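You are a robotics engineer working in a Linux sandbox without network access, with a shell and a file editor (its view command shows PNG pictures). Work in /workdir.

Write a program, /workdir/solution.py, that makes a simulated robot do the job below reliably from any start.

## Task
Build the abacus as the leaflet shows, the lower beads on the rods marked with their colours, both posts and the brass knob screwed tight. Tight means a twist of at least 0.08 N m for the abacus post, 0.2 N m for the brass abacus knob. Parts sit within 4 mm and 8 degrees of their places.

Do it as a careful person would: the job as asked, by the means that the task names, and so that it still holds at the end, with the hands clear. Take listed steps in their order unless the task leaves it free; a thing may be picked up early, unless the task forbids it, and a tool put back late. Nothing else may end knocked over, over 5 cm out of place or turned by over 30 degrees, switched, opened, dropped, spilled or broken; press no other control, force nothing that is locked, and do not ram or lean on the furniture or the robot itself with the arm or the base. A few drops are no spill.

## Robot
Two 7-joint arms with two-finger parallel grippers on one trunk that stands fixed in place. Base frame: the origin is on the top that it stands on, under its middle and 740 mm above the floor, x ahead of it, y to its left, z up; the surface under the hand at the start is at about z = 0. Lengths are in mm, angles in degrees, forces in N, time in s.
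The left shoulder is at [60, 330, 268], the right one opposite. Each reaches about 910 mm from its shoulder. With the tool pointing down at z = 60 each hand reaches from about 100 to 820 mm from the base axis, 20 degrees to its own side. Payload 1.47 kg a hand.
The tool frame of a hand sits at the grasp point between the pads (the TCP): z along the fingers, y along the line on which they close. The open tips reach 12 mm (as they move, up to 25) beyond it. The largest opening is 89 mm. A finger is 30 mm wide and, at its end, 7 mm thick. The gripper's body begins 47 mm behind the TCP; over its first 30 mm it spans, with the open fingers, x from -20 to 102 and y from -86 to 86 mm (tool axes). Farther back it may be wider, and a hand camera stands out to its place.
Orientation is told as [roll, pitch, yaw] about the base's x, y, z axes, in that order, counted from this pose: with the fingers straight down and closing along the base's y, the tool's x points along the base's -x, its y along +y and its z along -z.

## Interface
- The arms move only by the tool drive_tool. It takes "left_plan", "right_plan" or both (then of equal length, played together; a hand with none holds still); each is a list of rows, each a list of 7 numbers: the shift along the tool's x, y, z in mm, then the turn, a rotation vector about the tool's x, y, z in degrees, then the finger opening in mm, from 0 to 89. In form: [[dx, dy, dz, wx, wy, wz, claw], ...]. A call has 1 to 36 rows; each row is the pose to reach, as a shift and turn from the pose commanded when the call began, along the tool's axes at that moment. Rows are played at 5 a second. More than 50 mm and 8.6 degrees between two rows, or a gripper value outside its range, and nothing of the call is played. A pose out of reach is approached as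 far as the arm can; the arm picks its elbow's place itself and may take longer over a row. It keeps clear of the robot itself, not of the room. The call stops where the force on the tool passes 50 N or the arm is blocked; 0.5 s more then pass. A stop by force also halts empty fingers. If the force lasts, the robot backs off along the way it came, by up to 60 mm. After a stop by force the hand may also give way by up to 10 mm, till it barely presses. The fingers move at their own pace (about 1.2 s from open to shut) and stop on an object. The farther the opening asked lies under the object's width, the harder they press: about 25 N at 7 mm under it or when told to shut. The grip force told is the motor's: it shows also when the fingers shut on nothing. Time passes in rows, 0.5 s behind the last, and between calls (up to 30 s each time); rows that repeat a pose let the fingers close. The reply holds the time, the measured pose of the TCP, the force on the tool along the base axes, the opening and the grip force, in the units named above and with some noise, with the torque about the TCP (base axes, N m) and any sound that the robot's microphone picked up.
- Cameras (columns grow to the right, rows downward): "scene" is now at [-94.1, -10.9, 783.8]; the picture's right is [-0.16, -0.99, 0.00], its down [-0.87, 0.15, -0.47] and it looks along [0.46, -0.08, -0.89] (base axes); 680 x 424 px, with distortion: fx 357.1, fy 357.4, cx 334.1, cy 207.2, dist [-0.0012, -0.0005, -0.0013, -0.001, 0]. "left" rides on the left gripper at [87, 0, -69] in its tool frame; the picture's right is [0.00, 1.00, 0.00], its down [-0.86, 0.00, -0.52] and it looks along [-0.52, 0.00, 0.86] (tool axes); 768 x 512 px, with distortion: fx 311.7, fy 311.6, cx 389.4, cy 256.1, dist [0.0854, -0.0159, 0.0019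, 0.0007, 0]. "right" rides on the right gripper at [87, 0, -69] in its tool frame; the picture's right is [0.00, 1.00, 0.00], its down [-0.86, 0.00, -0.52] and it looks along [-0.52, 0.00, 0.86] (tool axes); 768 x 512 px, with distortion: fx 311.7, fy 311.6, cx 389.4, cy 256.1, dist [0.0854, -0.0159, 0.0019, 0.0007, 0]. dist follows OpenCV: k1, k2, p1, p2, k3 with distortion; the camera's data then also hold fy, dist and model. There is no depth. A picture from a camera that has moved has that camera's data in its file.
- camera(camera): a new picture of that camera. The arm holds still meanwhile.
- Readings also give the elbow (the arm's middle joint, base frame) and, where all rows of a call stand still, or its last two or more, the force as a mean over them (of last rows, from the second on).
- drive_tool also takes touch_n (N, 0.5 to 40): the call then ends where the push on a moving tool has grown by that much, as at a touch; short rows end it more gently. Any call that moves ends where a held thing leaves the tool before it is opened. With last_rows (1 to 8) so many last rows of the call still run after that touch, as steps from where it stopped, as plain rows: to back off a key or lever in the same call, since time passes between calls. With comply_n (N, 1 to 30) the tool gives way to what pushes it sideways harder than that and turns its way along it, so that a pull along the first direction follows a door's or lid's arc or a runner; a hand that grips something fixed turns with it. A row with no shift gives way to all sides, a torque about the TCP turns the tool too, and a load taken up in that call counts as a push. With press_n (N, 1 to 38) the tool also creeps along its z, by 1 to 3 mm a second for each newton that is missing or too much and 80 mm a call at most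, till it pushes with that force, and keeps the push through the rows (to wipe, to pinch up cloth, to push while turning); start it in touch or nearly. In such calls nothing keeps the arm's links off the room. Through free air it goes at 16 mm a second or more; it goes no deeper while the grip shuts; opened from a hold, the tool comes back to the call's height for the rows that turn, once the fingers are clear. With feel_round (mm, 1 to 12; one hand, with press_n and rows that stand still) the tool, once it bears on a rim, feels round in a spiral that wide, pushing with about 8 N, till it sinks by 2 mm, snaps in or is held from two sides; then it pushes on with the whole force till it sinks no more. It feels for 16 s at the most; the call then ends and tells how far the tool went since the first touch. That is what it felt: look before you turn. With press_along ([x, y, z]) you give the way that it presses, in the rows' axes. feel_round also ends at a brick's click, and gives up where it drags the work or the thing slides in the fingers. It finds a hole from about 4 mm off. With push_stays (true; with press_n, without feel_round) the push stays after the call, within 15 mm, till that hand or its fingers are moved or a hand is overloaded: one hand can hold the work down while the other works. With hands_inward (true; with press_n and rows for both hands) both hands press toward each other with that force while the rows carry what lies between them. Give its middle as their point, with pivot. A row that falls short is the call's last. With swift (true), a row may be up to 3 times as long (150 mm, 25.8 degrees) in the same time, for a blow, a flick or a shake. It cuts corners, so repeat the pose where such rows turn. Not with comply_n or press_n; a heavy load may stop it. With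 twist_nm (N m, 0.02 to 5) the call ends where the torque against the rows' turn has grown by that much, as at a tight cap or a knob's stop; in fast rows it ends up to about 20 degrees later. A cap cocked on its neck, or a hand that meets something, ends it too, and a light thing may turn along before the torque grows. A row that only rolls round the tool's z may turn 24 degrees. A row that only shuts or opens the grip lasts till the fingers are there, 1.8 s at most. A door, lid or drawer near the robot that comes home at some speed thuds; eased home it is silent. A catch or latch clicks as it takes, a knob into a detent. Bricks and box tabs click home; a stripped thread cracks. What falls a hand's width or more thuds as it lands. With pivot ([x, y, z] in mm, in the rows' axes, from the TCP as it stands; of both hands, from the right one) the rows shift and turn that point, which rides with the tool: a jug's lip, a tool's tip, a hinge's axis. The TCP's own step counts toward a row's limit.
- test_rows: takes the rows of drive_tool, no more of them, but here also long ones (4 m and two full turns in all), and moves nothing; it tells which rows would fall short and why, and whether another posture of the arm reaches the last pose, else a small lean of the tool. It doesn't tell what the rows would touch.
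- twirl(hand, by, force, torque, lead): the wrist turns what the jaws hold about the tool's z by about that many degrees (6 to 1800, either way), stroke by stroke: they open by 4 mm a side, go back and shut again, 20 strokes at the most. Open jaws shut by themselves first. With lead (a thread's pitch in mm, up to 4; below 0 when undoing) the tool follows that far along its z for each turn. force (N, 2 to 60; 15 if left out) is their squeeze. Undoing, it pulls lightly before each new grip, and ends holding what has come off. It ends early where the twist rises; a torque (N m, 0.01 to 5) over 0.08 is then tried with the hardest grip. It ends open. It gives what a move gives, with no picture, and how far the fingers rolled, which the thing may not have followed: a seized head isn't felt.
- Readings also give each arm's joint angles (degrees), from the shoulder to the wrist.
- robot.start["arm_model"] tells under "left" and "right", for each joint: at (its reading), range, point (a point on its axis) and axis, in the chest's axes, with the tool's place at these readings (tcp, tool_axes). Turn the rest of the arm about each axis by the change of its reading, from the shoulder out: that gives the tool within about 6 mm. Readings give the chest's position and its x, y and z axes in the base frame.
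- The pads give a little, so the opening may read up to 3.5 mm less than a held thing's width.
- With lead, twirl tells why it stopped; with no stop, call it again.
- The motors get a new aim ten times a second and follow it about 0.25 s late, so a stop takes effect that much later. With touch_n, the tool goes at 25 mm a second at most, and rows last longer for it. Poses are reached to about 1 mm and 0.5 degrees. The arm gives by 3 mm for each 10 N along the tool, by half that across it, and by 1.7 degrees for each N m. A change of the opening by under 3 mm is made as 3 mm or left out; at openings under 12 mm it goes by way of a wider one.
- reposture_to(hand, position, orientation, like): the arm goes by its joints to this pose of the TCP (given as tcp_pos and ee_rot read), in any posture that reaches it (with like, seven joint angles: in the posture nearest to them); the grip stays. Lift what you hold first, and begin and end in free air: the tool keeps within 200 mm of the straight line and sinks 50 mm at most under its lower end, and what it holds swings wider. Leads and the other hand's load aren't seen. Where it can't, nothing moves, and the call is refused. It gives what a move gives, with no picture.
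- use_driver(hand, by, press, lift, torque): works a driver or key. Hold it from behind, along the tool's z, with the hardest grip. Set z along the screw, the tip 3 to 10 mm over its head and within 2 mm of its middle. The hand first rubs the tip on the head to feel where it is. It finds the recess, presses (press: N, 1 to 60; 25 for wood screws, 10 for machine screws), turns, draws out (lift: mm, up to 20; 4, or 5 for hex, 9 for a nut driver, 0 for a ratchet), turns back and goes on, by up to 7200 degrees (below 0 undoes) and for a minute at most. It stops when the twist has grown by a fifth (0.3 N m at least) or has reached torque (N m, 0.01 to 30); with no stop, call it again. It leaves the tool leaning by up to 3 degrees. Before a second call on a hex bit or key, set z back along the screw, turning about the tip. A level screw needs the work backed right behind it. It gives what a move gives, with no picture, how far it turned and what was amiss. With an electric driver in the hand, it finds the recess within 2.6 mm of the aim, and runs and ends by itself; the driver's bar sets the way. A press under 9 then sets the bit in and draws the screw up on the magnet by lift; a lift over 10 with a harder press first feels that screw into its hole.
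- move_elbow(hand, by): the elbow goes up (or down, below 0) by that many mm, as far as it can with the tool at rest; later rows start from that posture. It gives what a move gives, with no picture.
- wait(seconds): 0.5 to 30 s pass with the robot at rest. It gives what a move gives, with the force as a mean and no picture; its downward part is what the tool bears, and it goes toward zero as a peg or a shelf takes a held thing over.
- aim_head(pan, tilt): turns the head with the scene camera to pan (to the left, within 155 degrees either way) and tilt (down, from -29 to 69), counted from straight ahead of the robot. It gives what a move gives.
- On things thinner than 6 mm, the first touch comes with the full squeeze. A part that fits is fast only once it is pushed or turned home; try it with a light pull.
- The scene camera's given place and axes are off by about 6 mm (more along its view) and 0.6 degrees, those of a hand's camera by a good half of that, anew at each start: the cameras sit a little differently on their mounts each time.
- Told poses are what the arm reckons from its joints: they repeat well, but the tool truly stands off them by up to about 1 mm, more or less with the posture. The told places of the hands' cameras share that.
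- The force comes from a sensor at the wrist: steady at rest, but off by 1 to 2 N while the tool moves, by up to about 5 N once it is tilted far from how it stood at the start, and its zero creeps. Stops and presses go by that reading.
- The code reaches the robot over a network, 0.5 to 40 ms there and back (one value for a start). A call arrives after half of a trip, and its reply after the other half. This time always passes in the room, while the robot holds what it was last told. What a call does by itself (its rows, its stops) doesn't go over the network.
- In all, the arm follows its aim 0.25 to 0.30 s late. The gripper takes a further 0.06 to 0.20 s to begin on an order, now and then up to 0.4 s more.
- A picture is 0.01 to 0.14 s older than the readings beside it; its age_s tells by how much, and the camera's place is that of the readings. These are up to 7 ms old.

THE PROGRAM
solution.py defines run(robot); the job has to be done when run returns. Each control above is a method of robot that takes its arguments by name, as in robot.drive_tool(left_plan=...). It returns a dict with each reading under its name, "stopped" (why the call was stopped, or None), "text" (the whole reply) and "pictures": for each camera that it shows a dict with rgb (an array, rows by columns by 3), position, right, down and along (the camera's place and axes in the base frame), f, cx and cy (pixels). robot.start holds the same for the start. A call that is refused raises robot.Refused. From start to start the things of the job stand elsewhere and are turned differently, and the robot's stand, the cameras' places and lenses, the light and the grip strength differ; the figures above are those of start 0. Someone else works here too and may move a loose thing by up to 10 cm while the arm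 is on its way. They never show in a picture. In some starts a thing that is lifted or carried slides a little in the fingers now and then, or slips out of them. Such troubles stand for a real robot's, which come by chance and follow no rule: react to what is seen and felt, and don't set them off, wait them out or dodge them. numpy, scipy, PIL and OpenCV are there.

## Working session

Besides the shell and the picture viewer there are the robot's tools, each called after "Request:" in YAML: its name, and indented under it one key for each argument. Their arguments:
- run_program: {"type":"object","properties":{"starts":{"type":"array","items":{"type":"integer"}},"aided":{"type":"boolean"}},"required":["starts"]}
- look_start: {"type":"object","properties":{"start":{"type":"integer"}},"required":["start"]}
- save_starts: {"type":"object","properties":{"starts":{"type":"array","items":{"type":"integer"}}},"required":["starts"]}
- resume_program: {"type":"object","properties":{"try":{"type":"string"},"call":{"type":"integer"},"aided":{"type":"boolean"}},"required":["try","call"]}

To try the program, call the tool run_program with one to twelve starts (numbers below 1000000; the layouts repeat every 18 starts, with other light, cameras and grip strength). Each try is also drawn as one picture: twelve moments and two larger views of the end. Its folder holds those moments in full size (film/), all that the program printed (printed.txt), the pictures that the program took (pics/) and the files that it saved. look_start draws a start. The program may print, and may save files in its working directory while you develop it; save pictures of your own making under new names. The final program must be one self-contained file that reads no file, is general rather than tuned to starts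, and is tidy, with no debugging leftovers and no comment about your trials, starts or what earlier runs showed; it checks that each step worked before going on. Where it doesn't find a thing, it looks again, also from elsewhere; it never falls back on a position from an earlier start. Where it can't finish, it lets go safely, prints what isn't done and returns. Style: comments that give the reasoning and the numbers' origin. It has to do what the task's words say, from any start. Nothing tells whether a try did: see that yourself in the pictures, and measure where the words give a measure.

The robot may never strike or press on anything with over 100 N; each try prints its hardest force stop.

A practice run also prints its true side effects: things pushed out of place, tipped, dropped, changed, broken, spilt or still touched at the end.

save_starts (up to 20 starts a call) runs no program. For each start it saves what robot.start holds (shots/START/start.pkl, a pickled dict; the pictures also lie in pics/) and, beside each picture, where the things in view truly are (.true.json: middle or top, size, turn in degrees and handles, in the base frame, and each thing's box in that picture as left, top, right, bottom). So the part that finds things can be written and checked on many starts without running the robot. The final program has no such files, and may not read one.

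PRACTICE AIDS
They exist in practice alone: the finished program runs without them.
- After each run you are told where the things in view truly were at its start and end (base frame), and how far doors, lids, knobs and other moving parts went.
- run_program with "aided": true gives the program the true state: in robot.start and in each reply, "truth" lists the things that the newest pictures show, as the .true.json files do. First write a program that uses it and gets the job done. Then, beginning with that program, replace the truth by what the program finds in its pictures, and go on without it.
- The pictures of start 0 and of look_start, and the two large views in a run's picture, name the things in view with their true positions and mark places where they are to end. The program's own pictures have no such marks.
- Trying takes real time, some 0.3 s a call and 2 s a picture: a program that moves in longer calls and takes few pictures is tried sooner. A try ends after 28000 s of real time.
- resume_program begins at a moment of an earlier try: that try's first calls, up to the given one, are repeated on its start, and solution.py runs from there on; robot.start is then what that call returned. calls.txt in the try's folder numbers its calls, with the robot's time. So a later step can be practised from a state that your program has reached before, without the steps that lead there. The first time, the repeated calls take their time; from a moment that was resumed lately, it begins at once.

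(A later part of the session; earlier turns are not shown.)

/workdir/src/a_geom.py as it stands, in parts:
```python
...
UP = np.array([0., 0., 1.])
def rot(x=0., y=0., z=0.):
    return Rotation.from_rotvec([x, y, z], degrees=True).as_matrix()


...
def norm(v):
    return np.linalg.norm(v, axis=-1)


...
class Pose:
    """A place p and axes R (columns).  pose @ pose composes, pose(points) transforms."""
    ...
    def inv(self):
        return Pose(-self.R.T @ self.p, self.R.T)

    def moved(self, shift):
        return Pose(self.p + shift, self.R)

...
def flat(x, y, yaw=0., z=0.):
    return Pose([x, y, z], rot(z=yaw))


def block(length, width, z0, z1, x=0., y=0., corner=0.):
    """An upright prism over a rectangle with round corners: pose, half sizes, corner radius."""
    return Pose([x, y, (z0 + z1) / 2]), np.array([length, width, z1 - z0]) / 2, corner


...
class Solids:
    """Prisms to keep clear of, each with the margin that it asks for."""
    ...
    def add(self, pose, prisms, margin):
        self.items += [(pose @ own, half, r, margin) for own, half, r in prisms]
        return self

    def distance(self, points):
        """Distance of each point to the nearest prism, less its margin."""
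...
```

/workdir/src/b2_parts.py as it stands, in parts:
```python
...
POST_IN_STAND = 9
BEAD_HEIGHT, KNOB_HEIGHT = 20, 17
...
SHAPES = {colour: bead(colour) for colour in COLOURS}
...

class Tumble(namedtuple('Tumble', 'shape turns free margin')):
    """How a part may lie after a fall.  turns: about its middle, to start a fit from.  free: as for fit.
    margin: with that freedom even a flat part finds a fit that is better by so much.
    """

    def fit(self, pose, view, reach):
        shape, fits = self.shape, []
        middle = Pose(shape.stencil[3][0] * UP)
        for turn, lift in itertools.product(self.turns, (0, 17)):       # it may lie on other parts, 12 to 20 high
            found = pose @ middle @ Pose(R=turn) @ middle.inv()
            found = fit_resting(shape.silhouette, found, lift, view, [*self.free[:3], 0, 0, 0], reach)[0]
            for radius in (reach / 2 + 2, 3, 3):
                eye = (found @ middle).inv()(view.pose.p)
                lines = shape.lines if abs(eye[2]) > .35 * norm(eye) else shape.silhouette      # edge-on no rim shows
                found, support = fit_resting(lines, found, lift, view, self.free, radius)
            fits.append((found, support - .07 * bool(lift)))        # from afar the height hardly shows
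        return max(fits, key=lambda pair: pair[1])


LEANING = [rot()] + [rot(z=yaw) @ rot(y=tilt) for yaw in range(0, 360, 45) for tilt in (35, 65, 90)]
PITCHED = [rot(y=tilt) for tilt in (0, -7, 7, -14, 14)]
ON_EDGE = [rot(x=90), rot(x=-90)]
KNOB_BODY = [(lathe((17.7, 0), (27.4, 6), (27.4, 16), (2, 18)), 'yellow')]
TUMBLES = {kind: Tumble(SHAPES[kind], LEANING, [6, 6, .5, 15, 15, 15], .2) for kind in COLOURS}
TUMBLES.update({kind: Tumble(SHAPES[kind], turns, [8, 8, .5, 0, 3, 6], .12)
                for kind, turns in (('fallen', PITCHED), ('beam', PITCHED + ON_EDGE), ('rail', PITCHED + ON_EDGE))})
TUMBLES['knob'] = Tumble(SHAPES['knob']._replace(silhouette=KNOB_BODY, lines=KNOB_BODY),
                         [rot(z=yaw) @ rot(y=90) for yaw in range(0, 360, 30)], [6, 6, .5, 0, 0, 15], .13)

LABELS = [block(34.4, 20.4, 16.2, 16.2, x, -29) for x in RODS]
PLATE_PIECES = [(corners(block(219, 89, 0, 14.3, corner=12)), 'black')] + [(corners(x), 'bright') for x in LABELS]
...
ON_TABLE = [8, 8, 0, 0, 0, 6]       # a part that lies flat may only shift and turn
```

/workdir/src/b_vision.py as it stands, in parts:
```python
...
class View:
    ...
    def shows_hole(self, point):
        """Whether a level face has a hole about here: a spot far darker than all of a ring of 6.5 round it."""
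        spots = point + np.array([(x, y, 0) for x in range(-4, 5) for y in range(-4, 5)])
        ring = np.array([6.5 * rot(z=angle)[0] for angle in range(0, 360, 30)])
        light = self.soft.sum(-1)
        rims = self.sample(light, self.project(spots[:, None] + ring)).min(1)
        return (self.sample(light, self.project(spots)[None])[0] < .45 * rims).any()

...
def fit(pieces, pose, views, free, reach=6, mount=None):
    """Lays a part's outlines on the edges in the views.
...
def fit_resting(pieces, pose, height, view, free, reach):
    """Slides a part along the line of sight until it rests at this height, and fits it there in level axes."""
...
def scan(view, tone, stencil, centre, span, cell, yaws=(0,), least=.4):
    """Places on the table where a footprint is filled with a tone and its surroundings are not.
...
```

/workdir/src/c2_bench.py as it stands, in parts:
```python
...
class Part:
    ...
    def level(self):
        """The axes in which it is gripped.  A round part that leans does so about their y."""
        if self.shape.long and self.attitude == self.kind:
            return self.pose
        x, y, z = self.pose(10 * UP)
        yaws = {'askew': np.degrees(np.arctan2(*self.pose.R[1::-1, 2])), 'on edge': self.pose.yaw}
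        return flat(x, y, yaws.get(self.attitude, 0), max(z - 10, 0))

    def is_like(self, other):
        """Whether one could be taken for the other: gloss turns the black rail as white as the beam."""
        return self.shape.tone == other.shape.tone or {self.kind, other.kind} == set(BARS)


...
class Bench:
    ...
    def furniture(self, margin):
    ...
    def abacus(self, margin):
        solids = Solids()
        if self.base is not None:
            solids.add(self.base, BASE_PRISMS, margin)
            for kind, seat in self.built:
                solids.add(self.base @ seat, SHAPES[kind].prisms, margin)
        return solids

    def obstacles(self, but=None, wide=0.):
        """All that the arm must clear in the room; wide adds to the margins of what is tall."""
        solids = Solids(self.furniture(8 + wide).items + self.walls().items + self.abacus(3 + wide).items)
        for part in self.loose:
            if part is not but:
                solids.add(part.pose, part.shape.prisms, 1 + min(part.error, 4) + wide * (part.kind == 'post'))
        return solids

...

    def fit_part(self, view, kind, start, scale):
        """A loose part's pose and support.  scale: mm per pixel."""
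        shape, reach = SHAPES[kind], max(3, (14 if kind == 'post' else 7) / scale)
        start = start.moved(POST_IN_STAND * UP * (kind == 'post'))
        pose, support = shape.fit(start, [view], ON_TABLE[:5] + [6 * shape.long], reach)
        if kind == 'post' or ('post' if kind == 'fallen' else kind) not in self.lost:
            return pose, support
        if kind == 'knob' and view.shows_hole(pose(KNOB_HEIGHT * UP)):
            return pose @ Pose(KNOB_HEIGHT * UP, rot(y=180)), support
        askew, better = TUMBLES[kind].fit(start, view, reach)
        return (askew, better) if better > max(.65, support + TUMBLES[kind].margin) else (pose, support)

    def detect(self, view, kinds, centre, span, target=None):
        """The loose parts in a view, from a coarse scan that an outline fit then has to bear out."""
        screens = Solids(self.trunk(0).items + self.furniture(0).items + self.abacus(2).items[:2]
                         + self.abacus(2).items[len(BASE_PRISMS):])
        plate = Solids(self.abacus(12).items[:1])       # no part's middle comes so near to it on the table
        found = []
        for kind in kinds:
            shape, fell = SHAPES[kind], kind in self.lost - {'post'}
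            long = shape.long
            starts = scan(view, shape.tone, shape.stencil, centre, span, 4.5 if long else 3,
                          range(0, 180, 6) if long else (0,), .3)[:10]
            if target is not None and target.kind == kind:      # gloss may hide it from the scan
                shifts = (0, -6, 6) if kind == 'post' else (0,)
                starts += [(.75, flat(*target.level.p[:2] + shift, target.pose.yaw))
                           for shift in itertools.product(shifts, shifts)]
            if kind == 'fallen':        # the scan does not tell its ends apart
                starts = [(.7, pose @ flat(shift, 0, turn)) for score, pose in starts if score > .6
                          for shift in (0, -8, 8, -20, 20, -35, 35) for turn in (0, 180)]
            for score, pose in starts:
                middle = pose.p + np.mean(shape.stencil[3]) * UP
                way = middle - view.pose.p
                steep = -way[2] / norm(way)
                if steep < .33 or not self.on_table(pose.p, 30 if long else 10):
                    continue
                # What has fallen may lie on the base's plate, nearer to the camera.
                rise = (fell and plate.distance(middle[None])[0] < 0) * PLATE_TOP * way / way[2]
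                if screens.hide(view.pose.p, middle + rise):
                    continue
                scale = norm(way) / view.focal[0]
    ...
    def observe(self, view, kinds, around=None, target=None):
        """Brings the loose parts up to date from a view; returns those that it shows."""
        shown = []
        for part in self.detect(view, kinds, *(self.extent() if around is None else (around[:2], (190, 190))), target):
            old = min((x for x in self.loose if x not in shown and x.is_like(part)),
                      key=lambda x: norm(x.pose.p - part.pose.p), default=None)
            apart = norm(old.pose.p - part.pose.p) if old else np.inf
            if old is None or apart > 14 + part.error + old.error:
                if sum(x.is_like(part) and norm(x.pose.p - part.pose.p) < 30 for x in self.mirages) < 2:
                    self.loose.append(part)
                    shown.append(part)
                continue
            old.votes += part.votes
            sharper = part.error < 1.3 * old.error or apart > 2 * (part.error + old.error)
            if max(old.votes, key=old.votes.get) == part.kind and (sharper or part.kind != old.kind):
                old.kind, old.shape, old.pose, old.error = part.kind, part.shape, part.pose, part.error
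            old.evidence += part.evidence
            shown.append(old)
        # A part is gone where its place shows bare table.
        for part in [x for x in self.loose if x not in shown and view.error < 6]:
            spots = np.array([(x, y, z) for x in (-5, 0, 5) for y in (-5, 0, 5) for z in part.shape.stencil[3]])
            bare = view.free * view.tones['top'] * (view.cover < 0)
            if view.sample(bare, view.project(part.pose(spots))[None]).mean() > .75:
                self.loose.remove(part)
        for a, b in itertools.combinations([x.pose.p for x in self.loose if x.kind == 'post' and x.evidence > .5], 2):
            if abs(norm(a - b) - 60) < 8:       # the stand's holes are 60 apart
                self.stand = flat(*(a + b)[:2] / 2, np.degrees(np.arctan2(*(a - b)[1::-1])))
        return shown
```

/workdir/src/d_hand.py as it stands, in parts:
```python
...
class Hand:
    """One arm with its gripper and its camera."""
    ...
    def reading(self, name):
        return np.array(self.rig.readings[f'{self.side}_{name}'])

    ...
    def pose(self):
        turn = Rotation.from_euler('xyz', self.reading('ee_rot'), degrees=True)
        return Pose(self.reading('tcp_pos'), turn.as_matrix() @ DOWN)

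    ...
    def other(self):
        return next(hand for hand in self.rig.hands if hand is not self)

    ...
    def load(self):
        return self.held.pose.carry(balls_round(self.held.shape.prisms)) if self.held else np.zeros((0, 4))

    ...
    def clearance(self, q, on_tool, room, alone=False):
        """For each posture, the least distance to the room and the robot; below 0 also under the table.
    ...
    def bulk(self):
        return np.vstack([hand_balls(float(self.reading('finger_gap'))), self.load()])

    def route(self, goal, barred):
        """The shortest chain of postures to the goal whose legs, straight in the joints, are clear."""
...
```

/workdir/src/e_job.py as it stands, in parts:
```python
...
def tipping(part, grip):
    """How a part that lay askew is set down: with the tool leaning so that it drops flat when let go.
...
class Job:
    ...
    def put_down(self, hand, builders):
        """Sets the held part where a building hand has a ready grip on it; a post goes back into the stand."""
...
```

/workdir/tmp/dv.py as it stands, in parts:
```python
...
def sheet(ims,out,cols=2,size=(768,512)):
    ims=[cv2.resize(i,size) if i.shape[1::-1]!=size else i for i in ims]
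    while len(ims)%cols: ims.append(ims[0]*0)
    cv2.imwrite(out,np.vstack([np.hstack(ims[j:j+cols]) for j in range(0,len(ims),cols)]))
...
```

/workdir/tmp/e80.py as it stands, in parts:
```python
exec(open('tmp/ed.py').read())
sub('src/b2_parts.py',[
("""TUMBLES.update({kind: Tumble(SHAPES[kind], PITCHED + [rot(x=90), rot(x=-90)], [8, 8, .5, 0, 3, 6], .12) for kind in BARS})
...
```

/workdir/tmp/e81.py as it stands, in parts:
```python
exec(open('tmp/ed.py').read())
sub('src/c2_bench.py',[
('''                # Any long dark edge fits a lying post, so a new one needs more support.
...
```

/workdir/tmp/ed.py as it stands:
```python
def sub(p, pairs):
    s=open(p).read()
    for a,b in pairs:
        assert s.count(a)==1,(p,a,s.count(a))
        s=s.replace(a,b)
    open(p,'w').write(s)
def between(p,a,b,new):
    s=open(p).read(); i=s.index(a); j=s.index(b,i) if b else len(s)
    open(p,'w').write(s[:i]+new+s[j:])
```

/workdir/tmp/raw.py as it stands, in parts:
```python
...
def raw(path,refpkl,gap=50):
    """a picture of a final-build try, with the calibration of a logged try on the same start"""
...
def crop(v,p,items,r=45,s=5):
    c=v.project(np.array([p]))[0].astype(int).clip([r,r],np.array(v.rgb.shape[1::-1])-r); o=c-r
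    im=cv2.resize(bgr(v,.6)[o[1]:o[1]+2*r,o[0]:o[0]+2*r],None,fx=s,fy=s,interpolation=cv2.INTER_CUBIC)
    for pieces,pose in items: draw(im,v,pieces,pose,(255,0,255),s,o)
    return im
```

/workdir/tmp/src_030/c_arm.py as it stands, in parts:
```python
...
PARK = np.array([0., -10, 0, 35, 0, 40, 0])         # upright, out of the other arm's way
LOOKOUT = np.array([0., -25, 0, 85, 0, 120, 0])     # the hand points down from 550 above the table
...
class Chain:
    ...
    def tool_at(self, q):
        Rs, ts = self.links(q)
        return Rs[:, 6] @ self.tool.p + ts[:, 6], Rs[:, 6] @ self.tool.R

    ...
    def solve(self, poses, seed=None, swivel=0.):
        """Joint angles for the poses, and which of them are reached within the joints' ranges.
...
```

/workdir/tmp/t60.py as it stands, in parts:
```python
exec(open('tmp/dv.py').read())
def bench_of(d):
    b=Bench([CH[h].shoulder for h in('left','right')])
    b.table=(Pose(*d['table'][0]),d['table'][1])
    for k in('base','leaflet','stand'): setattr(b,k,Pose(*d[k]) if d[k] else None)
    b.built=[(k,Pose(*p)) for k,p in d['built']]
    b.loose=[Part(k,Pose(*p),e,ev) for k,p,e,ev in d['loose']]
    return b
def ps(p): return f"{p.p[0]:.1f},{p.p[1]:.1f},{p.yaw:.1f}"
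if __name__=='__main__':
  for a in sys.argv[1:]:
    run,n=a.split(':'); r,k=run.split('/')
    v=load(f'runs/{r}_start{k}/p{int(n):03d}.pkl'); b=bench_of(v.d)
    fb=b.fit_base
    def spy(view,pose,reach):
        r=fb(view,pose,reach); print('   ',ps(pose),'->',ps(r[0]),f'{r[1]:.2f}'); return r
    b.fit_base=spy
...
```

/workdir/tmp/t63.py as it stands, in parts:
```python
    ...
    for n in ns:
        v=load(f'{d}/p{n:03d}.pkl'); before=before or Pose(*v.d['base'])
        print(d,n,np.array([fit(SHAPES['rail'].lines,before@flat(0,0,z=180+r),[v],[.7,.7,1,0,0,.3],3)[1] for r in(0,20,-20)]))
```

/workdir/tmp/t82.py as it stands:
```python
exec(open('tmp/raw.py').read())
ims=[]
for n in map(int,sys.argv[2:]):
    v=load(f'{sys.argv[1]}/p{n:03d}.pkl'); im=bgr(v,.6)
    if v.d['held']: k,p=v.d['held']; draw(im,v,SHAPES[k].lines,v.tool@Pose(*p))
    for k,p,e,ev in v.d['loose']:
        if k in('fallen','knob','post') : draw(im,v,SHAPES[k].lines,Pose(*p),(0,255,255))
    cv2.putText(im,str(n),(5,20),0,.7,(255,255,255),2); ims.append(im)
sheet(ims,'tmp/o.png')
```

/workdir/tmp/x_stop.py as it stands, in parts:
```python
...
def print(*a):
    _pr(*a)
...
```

View /workdir/tmp/o.png

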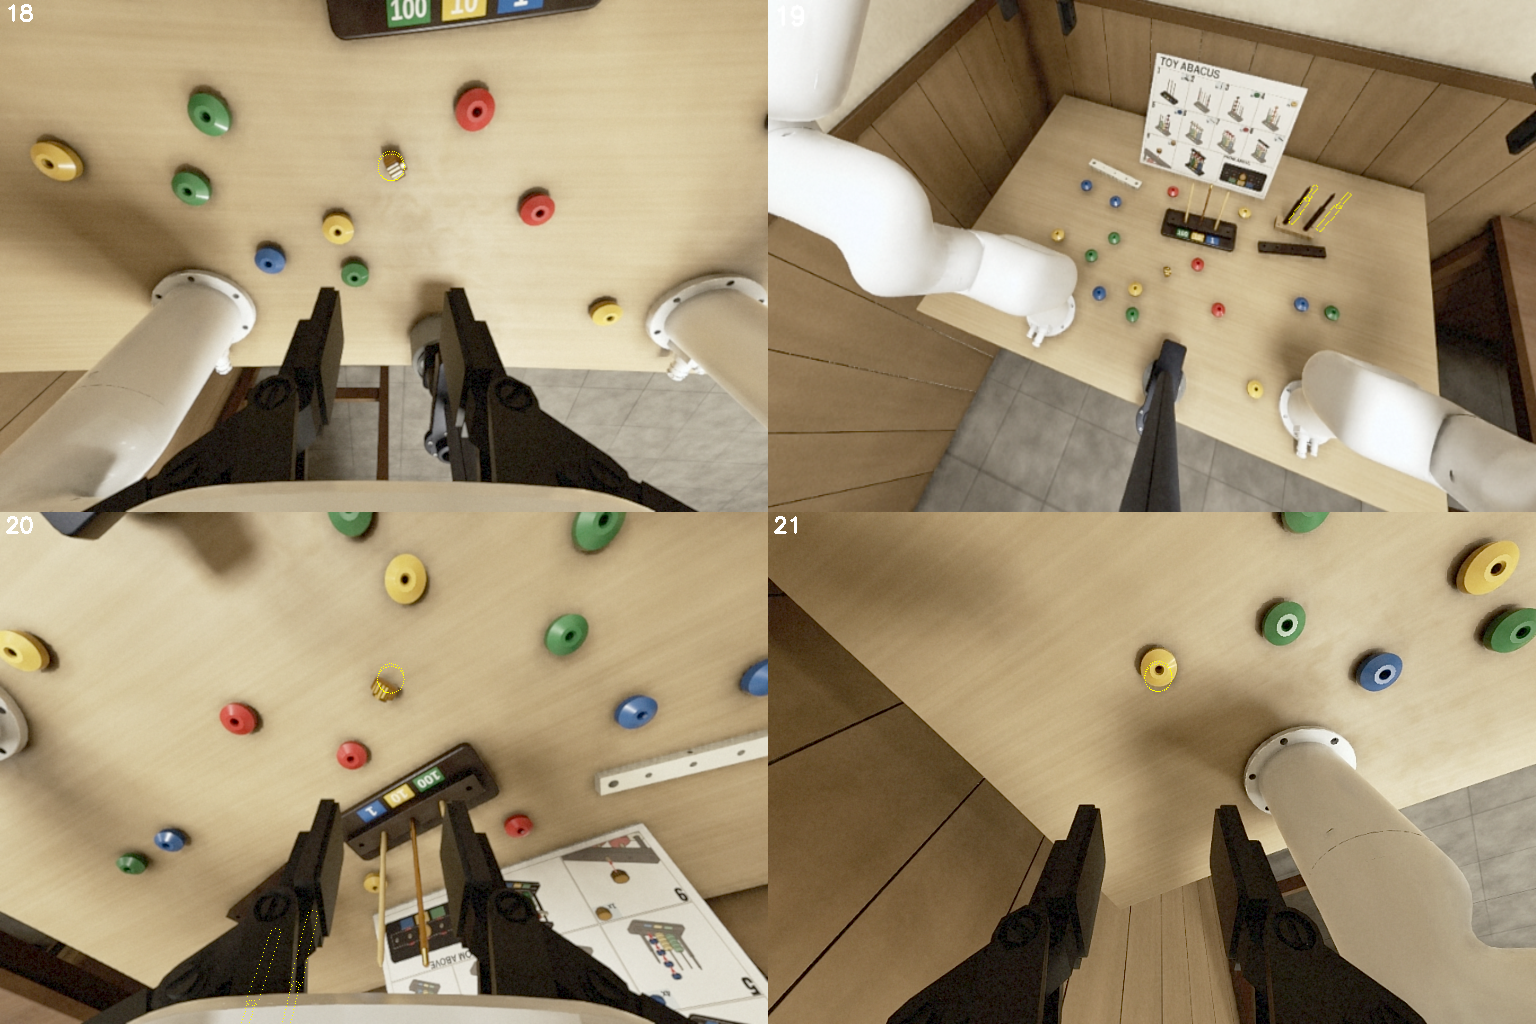

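```bash
cd /workdir; cat > tmp/t83.py <<'E'
exec(open('tmp/raw.py').read())
ims=[]
def go(d,n,c):
    v=load(f'{d}/p{n:03d}.pkl'); b=bench_of(v.d); c=np.array([*c,0.])
    sc=[(round(s,2),p.p[:2].round()) for s,p in scan(v,'yellow',SHAPES['knob'].stencil,c[:2],(190,190),3,(0,),.2) if norm(p.p-c)<25]
    scale=norm(v.pose.p-c)/v.focal[0]; reach=max(3,7/scale); st=flat(*(sc[0][1] if sc else c[:2]))
    f,s=SHAPES['knob'].fit(st,[v],ON_TABLE[:5]+[0],reach); a,s2=TUMBLES['knob'].fit(st,v,reach)
    print(d[-2:],n,sc,f'scale {scale:.2f} flat {s:.2f} side {s2:.2f} dir {np.degrees(np.arctan2(a.R[1,2],a.R[0,2])):.0f}',a(8*UP).round())
    ims.append(crop(v,c+10*UP,[(KNOB_BODY,a)],r=int(30/scale),s=5)); cv2.putText(ims[-1],str(n),(5,20),0,.7,(255,255,255),2)
for n in(18,20,22,23,24): go('runs/032_start10',n,(260,77))
for a in sys.argv[1:]:
    k,n,x,y=map(int,a.split(',')); go(f'runs/032_start{k}',n,(x,y))
sheet(ims,'tmp/o.png',5,(280,280))
E
for k in 2 7 9; do echo == $k; grep "PIC\|best_grip\|PRINT" runs/032_start$k/log.txt | grep -v "best_grip: None" | cut -c1-110 | awk -v t=$([ $k = 2 ] && echo 747 || ([ $k = 7 ] && echo 803 || echo 413)) '$1>t' | head -7; done; for a in 1:618 3:198 6:391; do k=${a%:*}; echo == $k;  grep "PIC\|best_grip\|PRINT" runs/032_start$k/log.txt | grep -v "best_grip: None" | cut -c1-110 | awk -v t=${a#*:} '$1>=t-1' | head -9; done
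```

```text
== 2
  760.3   PIC 84 left put_down
  768.0 best_grip: knob [300.5  39.9   0. ][0.  0.  0.1] ev 2.0 left cost 4 len 240.0 [300.5  39.9  26.5][ 0. 
  772.7   PIC 85 left pick
  772.7 best_grip: knob [287.3  38.2  13.6][-3.8 90.   0. ] ev 0.9 right cost 40 len 240.0 [293.8  38.7  33.1]
  786.6   PIC 86 right pick
  786.6 best_grip: knob [295.7  39.2   0. ][0.  0.  3.8] ev 1.2 right cost 4 len 240.0 [295.7  39.2  26.5][   
  792.8   PIC 87 right pick
== 7
  817.4   PIC 81 left put_down
  825.1 best_grip: knob [380.  280.5   0. ][ 0.   0.  60.1] ev 2.0 left cost 4 len 240.0 [380.  280.5  26.5][ 
  829.8   PIC 82 left pick
  829.8 best_grip: knob [374.8 273.2  13.6][-64.8  90.    0. ] ev 2.9 left cost 39 len 240.0 [377.5 279.   33.
  837.3   PIC 83 left pick
  837.3 best_grip: knob [378.6 282.3   0. ][ 0.   0.  64.8] ev 3.2 left cost 4 len 240.0 [378.6 282.3  26.5][ 
  843.4   PIC 84 left pick
== 9
  413.2   PIC 51 left pick
  413.2 best_grip: knob [412.4  66.9  17. ][180.   0. 180.] ev 3.3 left cost 126 len 180.0 [409.1  54.3  25.9]
  426.2   PIC 52 left put_down
  434.3 best_grip: knob [379.9   0.2   0. ][   0.     0.  -119.8] ev 2.0 left cost 3 len 240.0 [379.9   0.2  2
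  437.7   PIC 53 left pick
  437.7 best_grip: knob [379.8   0.6   0. ][   0.     0.  -119.8] ev 2.4 left cost 3 len 240.0 [379.8   0.6  2
  442.6   PIC 54 left pick
== 1
  618.4 PRINT Trying again: DEV DROP tilt True
  620.7   PIC 62 right recover
  620.7 best_grip: knob [262.5  -2.9  13.6][-116.3   90.     0. ] ev 0.9 right cost 38 len 240.0 [258.1   6.  
  630.5   PIC 63 right pick
  630.5 best_grip: knob [253.9  14.6  13.6][60.7 90.   0. ] ev 0.9 left cost 41 len 240.0 [257.1   9.   33.2][
  643.4   PIC 64 left pick
  643.4 best_grip: knob [260.3   8.5  30.6][74.8 90.   0. ] ev 0.9 right cost 57 len 240.0 [263.7  -4.3  51.3]
  656.6   PIC 65 right pick
  666.7   PIC 66 scene head_views
== 3
  198.2 PRINT Trying again: DEV DROP lean True
  200.8   PIC 26 right recover
  210.4   PIC 27 scene head_views
  213.6   PIC 28 scene head_views
  213.6 best_grip: knob [ 322.7 -443.9    0. ][0. 0. 0.] ev 0.8 right cost 20 len 240.0 [ 322.7 -443.9   26.5]
  213.6 best_grip: knob [ 322.7 -443.9    0. ][0. 0. 0.] ev 0.8 right cost 20 len 240.0 [ 322.7 -443.9   26.5]
  224.3   PIC 29 right pick
  224.3 best_grip: knob [ 321.9 -448.8    0. ][0. 0. 0.] ev 1.3 right cost 11 len 240.0 [ 321.9 -448.8   26.5]
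  230.9   PIC 30 right pick
== 6
  391.4 PRINT Trying again: DEV DROP tilt True
  393.7   PIC 50 right recover
  393.7 best_grip: knob [ 738.1 -786.8   13.6][-44.8  90.    0. ] ev 0.7 right cost 208 len 240.0 [ 732.1 -779
  400.3   PIC 51 right pick
  409.6   PIC 52 scene head_views
  409.6 best_grip: knob [167.1 110.3   0. ][0. 0. 0.] ev 4.1 right cost 7 len 240.0 [167.1 110.3  26.5][  0.  
  409.6 best_grip: knob [167.1 110.3   0. ][0. 0. 0.] ev 4.1 right cost 7 len 240.0 [167.1 110.3  26.5][  0.  
  417.7   PIC 53 right pick
  425.3   PIC 54 scene head_views
```

```bash
cd /workdir; python3 tmp/t83.py 2,85,295,39 2,86,295,39 2,87,295,39 7,82,378,281 7,83,378,281 7,84,378,281 9,53,380,0 9,54,380,0 1,62,258,6 1,63,258,6 1,64,258,6 1,65,258,6 3,26,322,-447 3,29,322,-447 3,30,322,-447
```

```text
10 18 [(0.4, array([266.,  77.]))] scale 1.13 flat 0.49 side 0.47 dir 126 [261.  75.  14.]
10 20 [(0.96, array([260.,  74.]))] scale 1.14 flat 0.80 side 0.99 dir 120 [261.  74.  14.]
10 22 [(0.96, array([260.,  71.]))] scale 1.14 flat 0.69 side 0.97 dir 122 [261.  74.  14.]
10 23 [(0.9, array([263.,  68.]))] scale 0.58 flat 0.70 side 0.86 dir -59 [258.  79.  14.]
10 24 [(0.89, array([257.,  80.]))] scale 1.11 flat 0.76 side 1.00 dir 121 [261.  74.  14.]
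t2 85 [(0.92, array([298.,  39.]))] scale 1.11 flat 0.63 side 0.95 dir 5 [295.  39.  14.]
t2 86 [(0.63, array([295.,  42.]))] scale 1.14 flat 0.60 side 0.57 dir 3 [294.  39.  14.]
t2 87 [(0.93, array([295.,  36.]))] scale 1.13 flat 0.69 side 0.85 dir 4 [295.  39.  14.]
t7 82 [(0.91, array([378., 284.]))] scale 1.10 flat 0.74 side 0.99 dir 65 [378. 280.  14.]
t7 83 [(0.33, array([378., 278.]))] scale 1.11 flat 0.50 side 0.54 dir -116 [380. 285.  14.]
t7 84 [(0.9, array([378., 281.]))] scale 1.10 flat 0.74 side 0.93 dir 59 [378. 280.  14.]
t9 53 [(0.49, array([380.,  -3.]))] scale 1.12 flat 0.62 side 0.76 dir -124 [381.   2.  14.]
t9 54 [(0.75, array([377.,  -6.]))] scale 0.59 flat 0.45 side 0.72 dir -123 [381.   2.  14.]
t1 62 [(0.97, array([255.,   9.]))] scale 1.09 flat 0.75 side 0.94 dir 116 [259.   4.  14.]
t1 63 [(0.94, array([258.,   6.]))] scale 1.12 flat 0.65 side 0.97 dir -61 [258.   8.  14.]
t1 64 [(0.98, array([255.,  12.]))] scale 1.09 flat 0.75 side 0.90 dir -75 [262.   1.  31.]
t1 65 [(0.86, array([258.,   9.]))] scale 1.19 flat 0.78 side 0.97 dir -69 [257.   8.  14.]
t3 26 [(0.44, array([ 319., -453.]))] scale 0.93 flat 0.67 side 0.64 dir 33 [ 319. -451.   14.]
t3 29 [(0.53, array([ 319., -453.]))] scale 1.14 flat 0.69 side 0.69 dir 35 [ 319. -451.   14.]
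t3 30 [(0.84, array([ 316., -456.]))] scale 0.60 flat 0.60 side 0.73 dir 38 [ 320. -451.   14.]
```

View /workdir/tmp/o.png

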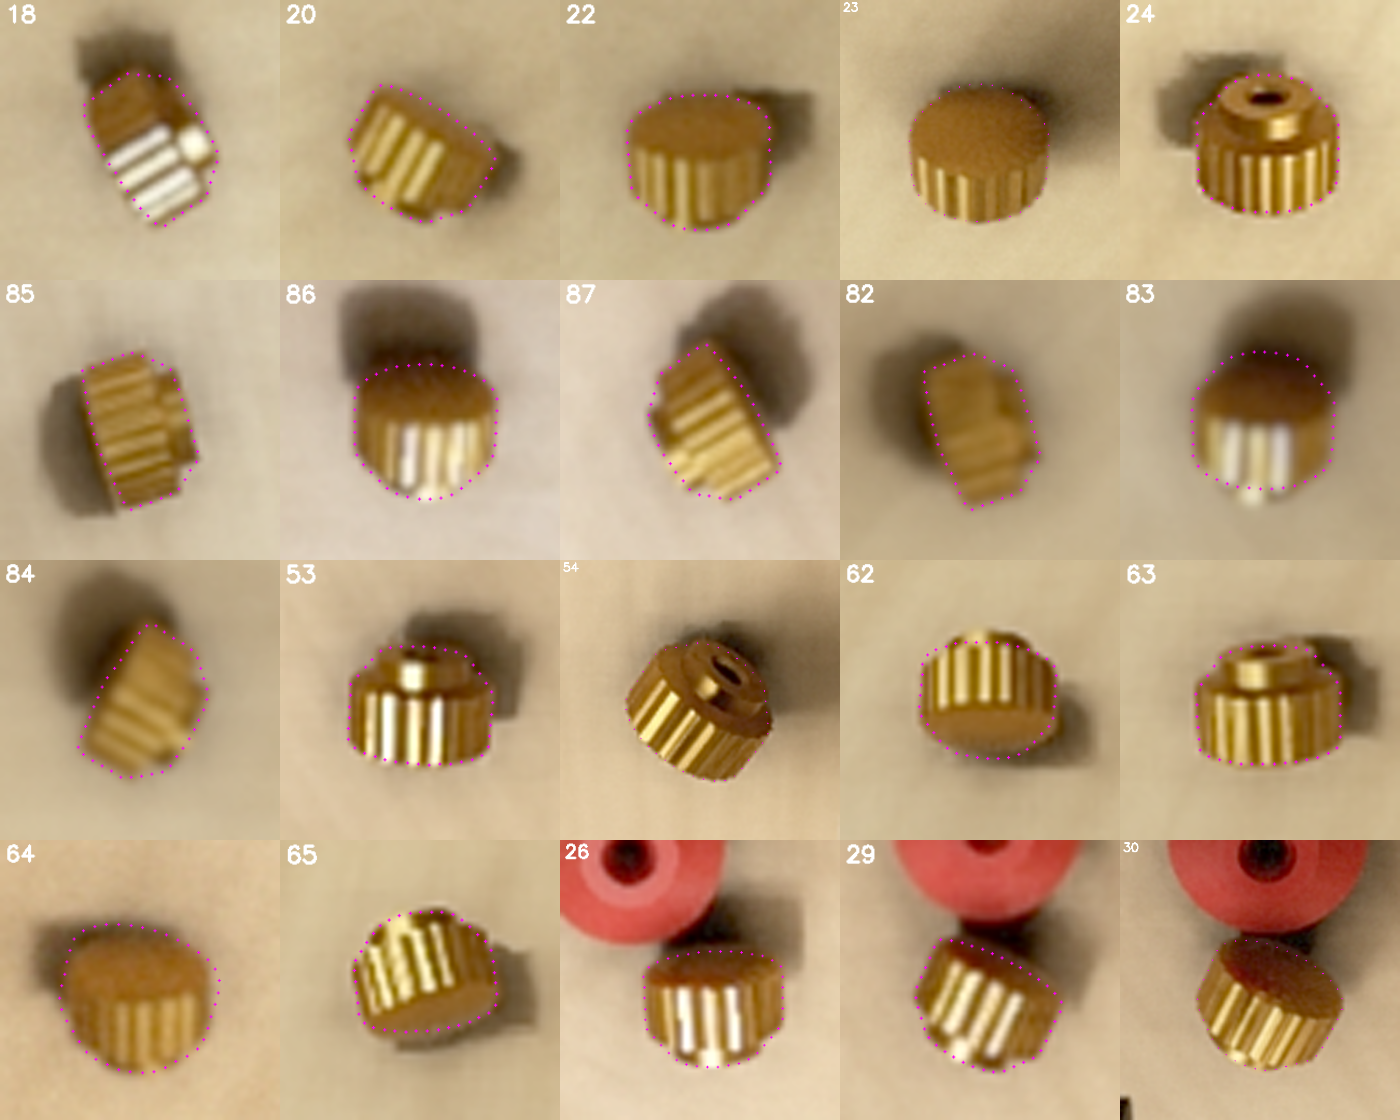

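```bash
cd /workdir; awk '$1>225' runs/032_start4/log.txt | cut -c1-190 | grep -v "fit_base\|test_rows" | head -24; echo; awk '$1>740' runs/032_start8/log.txt | cut -c1-150 | grep "PIC\|best_grip\|PRINT" | grep -v "best_grip: None" | head -8;  python3 tmp/t82.py runs/032_start8 80 83 85 90
```

```text
  227.6   drive_  r [318.1, -484.1, 183.3] [0.1, 49.9, -150.1] g40.8 F[-0.3, 0.2, -0.1] q[-28, -39, -35, 165, 38, 51, -112]    
  232.0   repost  r [539.5, -515.1, 254.6] [0.1, -32.1, 119.0] g40.8 F[-0.5, -0.2, 0.0] q[-26, 33, -6, 68, 19, 107, 31]    
  233.0   PIC 29 right pick
  233.0 observe: 3 shown of 20 (0.9s)
  233.0 best_grip: knob [ 475.1 -379.    13.6][41.2 90.   0. ] ev 1.3 right cost 241 len 60.0 [ 469.4 -383.    32.8][  0.   50.  168.8] (0.6s)
  235.4   drive_  r [539.5, -515.0, 254.6] [0.1, -32.1, 119.0] g40.8 F[-0.5, -0.1, 0.0] q[-26, 33, -6, 68, 19, 107, 31]    
  235.4 PRINT Trying another grip: no clear way for the right arm
  235.4 best_grip: knob [ 475.1 -379.    13.6][41.2 90.   0. ] ev 1.3 right cost 263 len 60.0 [ 474.5 -386.1   34.3][  0.  -32.    3.8] (0.7s)
  237.4   drive_  r [539.5, -515.1, 254.6] [0.1, -32.1, 119.0] g40.8 F[-0.5, -0.1, 0.0] q[-26, 33, -6, 68, 19, 107, 31]    
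  241.4   repost  r [442.1, -388.0, 84.8] [0.0, -32.2, 4.2] g40.8 F[-0.2, 0.1, -0.2] q[58, 9, -89, 160, -71, -27, -137]    
  242.4   PIC 30 right pick
  242.4 observe: 1 shown of 20 (0.5s)
  242.4 best_grip: knob [ 475.1 -379.    13.6][41.2 90.   0. ] ev 1.9 right cost 252 len 60.0 [ 474.5 -386.1   34.3][  0.  -32.    3.8] (0.7s)
  246.9   drive_* r [474.4, -386.0, 34.4] [0.0, -32.1, 3.9] g40.8 F[0.0, 0.3, 0.1] q[35, 32, -60, 154, -57, -44, -137]    
  248.3   drive_  r [474.3, -386.0, 34.4] [0.0, -32.1, 3.9] g28.4 F[-0.3, 0.5, 0.3] q[35, 32, -60, 154, -58, -44, -137]    
  249.5   drive_  r [441.8, -388.7, 84.7] [0.0, -32.1, 3.8] g28.4 F[-0.2, 0.4, -0.5] q[59, 9, -89, 160, -71, -27, -137]    
  249.5 PRINT Trying again: no clear way for the right arm
  249.5 PRINT Trying again: no clear way for the right arm
  249.5 PRINT Trying again: no clear way for the right arm
  249.5 PRINT Trying again: no clear way for the right arm
  249.5 PRINT Trying again: no clear way for the right arm
  249.5 PRINT Trying again: no clear way for the right arm
  249.5 PRINT Trying again: no clear way for the right arm
  249.5 PRINT Stopped: the knob part defies every attempt. Not mounted: knob.

  748.2   PIC 81 left hand_views
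  754.1   PIC 82 left hand_views
  761.0   PIC 83 left hand_views
  761.0 best_grip: green [ 526.  -168.2   12.3][ -19.4   57.3 -171.6] ev 0.7 right cost 56 len 240.0 [ 518.7 -172.6   33.9][   0.     0.  -148.9] (0.8
  761.0 best_grip: green [ 526.  -168.2   12.3][ -19.4   57.3 -171.6] ev 0.7 right cost 56 len 240.0 [ 518.7 -172.6   33.9][   0.     0.  -148.9] (0.8
  773.8   PIC 84 right pick
  773.8 best_grip: green [ 510.5 -181.4   20.3][-169.9   78.8 -132.1] ev 0.7 right cost 79 len 240.0 [ 518.2 -175.4   39. ][  -0.   -26.  -127.3] (1.2
  781.8   PIC 85 right pick
```

View /workdir/tmp/o.png

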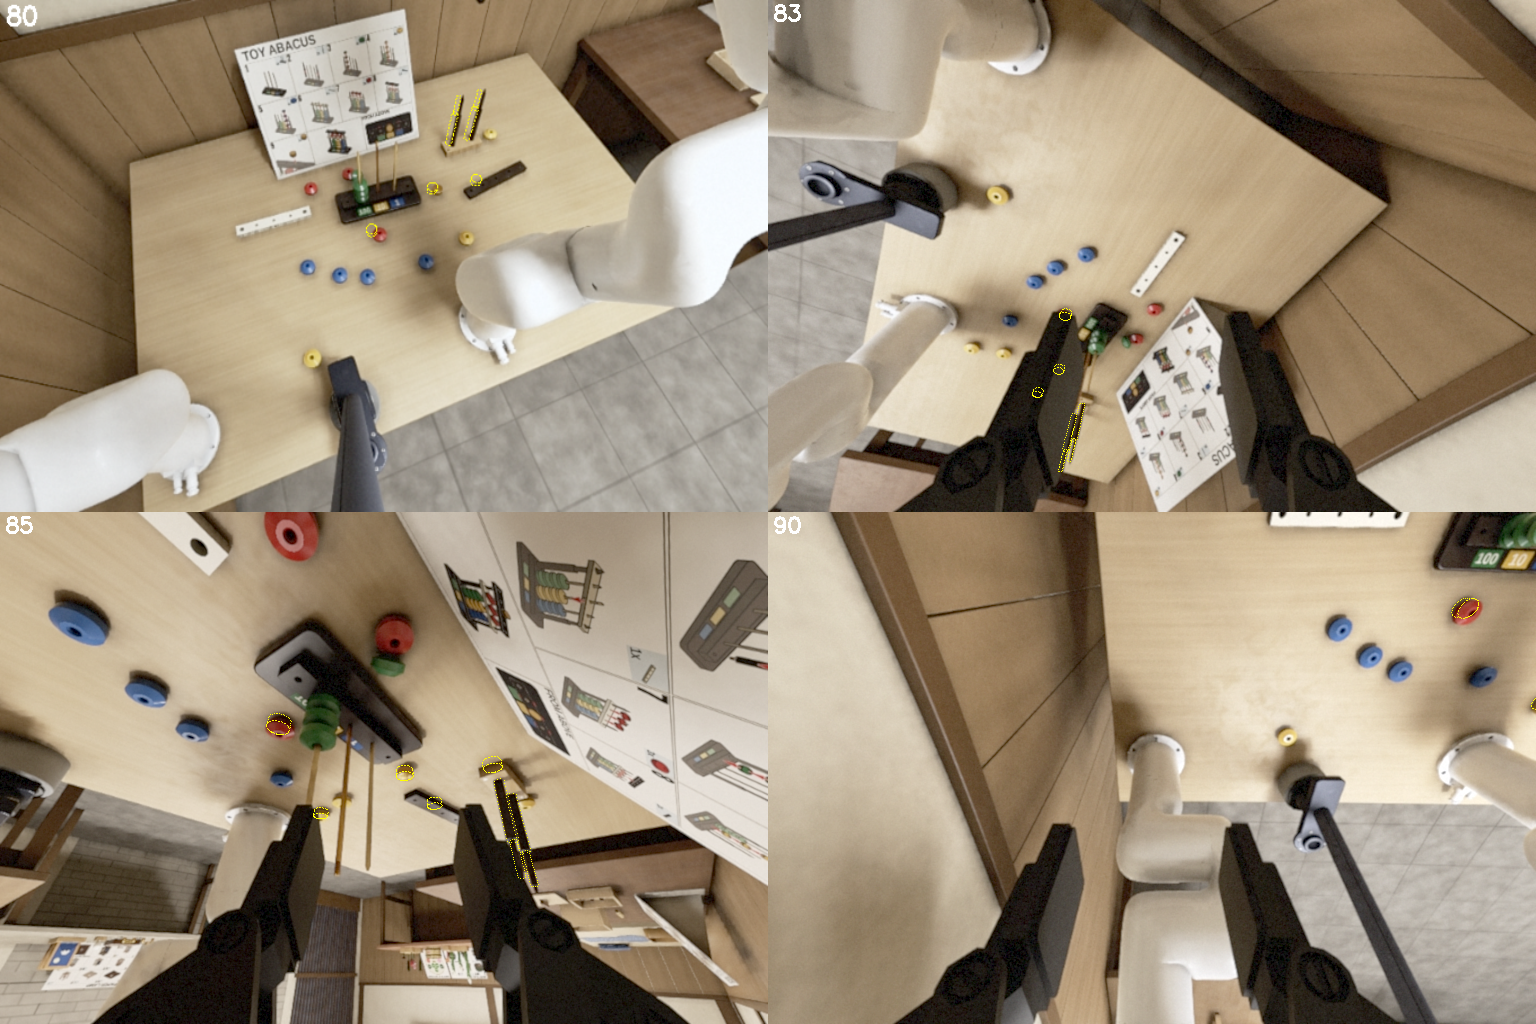

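```bash
cd /workdir; cat > tmp/e84.py <<'E'
exec(open('tmp/ed.py').read())
between('src/b2_parts.py','class Tumble(','LEANING =','''class Tumble(namedtuple('Tumble', 'shape turns free margin')):
    """How a part may lie after a fall.  turns: about its middle, to start a fit from.  free: as for fit.
    margin: with that freedom even a flat part finds a fit that is better by so much.
    """

    def settle(self, pose, height, view, radii):
        """Fits a pose that is about right, with its lowest point at this height."""
        for radius in radii:
            eye = pose.inv()(view.pose.p) - self.shape.stencil[3][0] * UP
            lines = self.shape.lines if abs(eye[2]) > .35 * norm(eye) else self.shape.silhouette    # no rim shows
            pose, support = fit_resting(lines, pose, height, view, self.free, radius)
        return pose, support - .07 * (height > 0)       # from afar the height hardly shows

    def fits(self, pose, view, reach):
        """Poses and their support, from a flat pose at about the right place."""
        middle = Pose(self.shape.stencil[3][0] * UP)
        for turn, height in itertools.product(self.turns, (0, PERCH)):
            start = pose @ middle @ Pose(R=turn) @ middle.inv()
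            start = fit_resting(self.shape.silhouette, start, height, view, [*self.free[:3], 0, 0, 0], reach)[0]
            yield self.settle(start, height, view, (reach / 2 + 2, 3, 3))

    def refit(self, pose, view, reach):
        """The same from an earlier reading.  That one stands unless this view clearly shows otherwise."""
        lowest = pose(np.vstack([piece for piece, _ in self.shape.silhouette]))[:, 2].min()
        pose, support = self.settle(pose, PERCH * (lowest > PERCH / 2), view, (reach / 2 + 2, 3))
        return pose, support + .13


PERCH = 17      # a part may lie on other parts, which are 12 to 20 high
''')
between('src/c2_bench.py','    def fit_part(','    def detect(','''    def is_propped(self, kind, pose):
        """Whether something lies under a long part, where that is raised off the table."""
        props = Solids(self.abacus(0).items + self.furniture(0).items)
        for part in self.loose:
            if part.kind != kind:
                props.add(part.pose, part.shape.prisms, 0)
        underside = pose(np.outer(np.linspace(-90, 90, 37), [1, 0, 0]))
        return props.distance(underside[underside[:, 2] > 8]).min(initial=99) < 10

    def fit_part(self, view, kind, start, scale):
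        """A loose part's pose and support.  scale: mm per pixel."""
        shape, reach = SHAPES[kind], max(3, (14 if kind == 'post' else 7) / scale)
        if start.tilt > 1:
            return TUMBLES[kind].refit(start, view, reach)
        start = start.moved(POST_IN_STAND * UP * (kind == 'post'))
        pose, support = shape.fit(start, [view], ON_TABLE[:5] + [6 * shape.long], reach)
        if kind == 'post' or ('post' if kind == 'fallen' else kind) not in self.lost:
            return pose, support
        if kind == 'knob' and view.shows_hole(pose(KNOB_HEIGHT * UP)):
            return pose @ Pose(KNOB_HEIGHT * UP, rot(y=180)), support
        margin = TUMBLES[kind].margin
        fits = [(askew, better - margin * shape.long) for askew, better in TUMBLES[kind].fits(start, view, reach)
                if better > max(.65, support + margin)
                and (not shape.long or askew.tilt > 45 or self.is_propped(kind, askew))]
        return max(fits, key=lambda pair: pair[1], default=(pose, support))

''')
sub('src/c2_bench.py',[
('''                starts = [(.7, pose @ flat(shift, 0, turn)) for score, pose in starts if score > .6
                          for shift in (0, -8, 8, -20, 20, -35, 35) for turn in (0, 180)]
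''','''                starts = [(.7, pose @ flat(shift, 0, turn)) for score, pose in starts if score > .6
                          for shift in (0, -8, 8, -20, 20, -35, 35) for turn in (0, 180)]
            if target is not None and target.kind == kind and 1 < target.pose.tilt < 170:
                starts.append((max([.7] + [x for x, pose in starts if norm(pose.p - target.level.p) < 30]), target.pose))
'''),
("key=lambda x: norm(x.pose.p - part.pose.p), default=None)\n            apart = norm(old.pose.p - part.pose.p) if old","key=part.distance, default=None)\n            apart = part.distance(old) if old"),
("sum(x.is_like(part) and norm(x.pose.p - part.pose.p) < 30 for x in self.mirages)","sum(x.is_like(part) and x.distance(part) < 30 for x in self.mirages)"),
('''    def is_like(self, other):''','''    def distance(self, other):
        return norm((self.level.p - other.level.p)[:2])

    def is_like(self, other):'''),
])
E
python3 tmp/e84.py; cat > tmp/t85.py <<'E'
exec(open('tmp/raw.py').read())
v=load('runs/032_start4/p030.pkl'); b=bench_of(v.d)
class R: pass
rig=R(); rig.bench=b; rig.readings=dict(v.d['read']); rig.hands=[Hand(rig,s,CH[s]) for s in('left','right')]
h=rig.hands[1]; part=min(b.loose,key=lambda x:norm(x.pose.p-[475,-379,13])); b.loose.remove(part)
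goal=h.pose@Pose(60*UP); rig.readings['right_finger_gap']=28.4
h.held=Part('knob',tipping(part,goal)[1]); print(h.held.pose.p,h.load(),h.q)
room=b.obstacles(wide=15).add(Pose(), [block(4000, 4000, 0, 25)], 10)
print('here',h.clearance(h.q,h.bulk(),room))
for nm,g in(('park',PARK),('look',LOOKOUT),('prev',np.array([-26., 33, -6, 68, 19, 107, 31]))):
    try: print(nm,h.route(g,[]))
    except Setback as e: print(nm,e)
print(h.clearance(h.q+np.outer(np.linspace(0,1,15),np.array([-26., 33, -6, 68, 19, 107, 31])-h.q),h.bulk(),room))
(p,),(Rr,)=h.chain.tool_at(h.q); q,ok=h.chain.solve([Pose(p+r*UP,Rr) for r in(60,130,260)],h.q); print(q,ok,h.clearance(q,h.bulk(),room))
E
python3 tmp/t85.py; grep -n "repost" runs/032_start4/log.txt | tail -4 | cut -c1-150
```

```text
[12.15  0.33 38.96] [[ 8.64  0.33 31.77 15.5 ]] [  58.4    8.7  -88.8  160.3  -70.6  -26.9 -137.2]
here [3.14]
park [array([  85.82,   29.59, -124.17,  140.23, -114.62,  -50.11,  -82.67]), array([  81.86,   35.1 , -130.08,  119.31, -124.42,  -70.75,  -66.36]), array([ 29.2 ,  -0.65, -44.4 ,  97.65, -35.3 ,   6.55, -68.6 ]), array([  0., -10.,   0.,  35.,   0.,  40.,   0.])]
look [array([ 29.2 ,  -8.15, -44.4 , 122.65, -35.3 ,  46.55, -68.6 ]), array([  0., -25.,   0.,  85.,   0., 120.,   0.])]
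prev [array([-26.,  33.,  -6.,  68.,  19., 107.,  31.])]
[  3.14  12.84  29.65  49.47  68.69  84.57  95.52 101.21 102.57 101.64 101.35 124.55 124.54 124.52 110.15]
[[  89.13   15.97 -122.01  149.08 -106.25  -32.57  -97.33]
 [  85.82   29.59 -124.17  140.23 -114.62  -50.11  -82.67]
 [  81.86   35.1  -130.08  119.31 -124.42  -70.75  -66.36]] [ True  True  True] [ 27.68  30.84 115.09]
210:  257.9   repost  r [441.2, -389.2, 345.5] [0.0, -32.4, 3.8] g28.4 F[-0.2, 0.5, -0.7] q[80, 37, -130, 120, -123, -72, -68]    
211:  257.9 REFUSED reposture_to right [ 29.  -0. -45.  98. -36.   6. -68.] it found no way there; nothing moved
212:  260.9   repost  r [716.5, -380.0, 728.4] [101.7, -19.6, -101.0] g28.4 F[-0.7, 0.2, -1.0] q[40, 13, -64, 78, -61, -16, -35]    
213:  264.4   repost  r [326.7, -329.3, 1081.8] [-179.7, 64.8, 0.3] g28.4 F[-0.2, 0.5, -1.3] q[1, -10, 0, 36, -1, 39, 0]    
```

```bash
cd /workdir; cat >> tmp/t85.py <<'E'
job=Job.__new__(Job); job.rig=rig; job.bench=b; job.hands=rig.hands; job.refused=[]
def go(pose,seed,but=None):
    q=h.chain.solve([pose],seed)[0][0]; print('goal',pose.p,q)
    for st in(h.q,LOOKOUT):
        rig.readings['right_joint angles']=st
        try: print(h.route(q,[]))
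        except Setback as e: print(e)
    print(h.clearance(q,h.bulk(),room), h.clearance(q+np.outer(np.linspace(0,1,15),LOOKOUT-q),h.bulk(),room))
    raise SystemExit
h.go=go; job.put_down(h,[h])
E
python3 tmp/t85.py | tail -5
```

```text
 [  81.86   35.1  -130.08  119.31 -124.42  -70.75  -66.36]] [ True  True  True] [ 27.68  30.84 115.09]
goal [ 459.67 -408.63  256.55] [-14.39 -13.84  15.34 129.31 -24.55  66.36 -79.05]
no clear way for the right arm
[array([-14.39, -13.84,  15.34, 129.31, -24.55,  66.36, -79.05])]
[48.64] [ 48.64  61.69  78.31  97.19 117.53 124.55 124.55 124.56 124.56 124.56 124.56 124.56 124.55 124.55 124.54]
```

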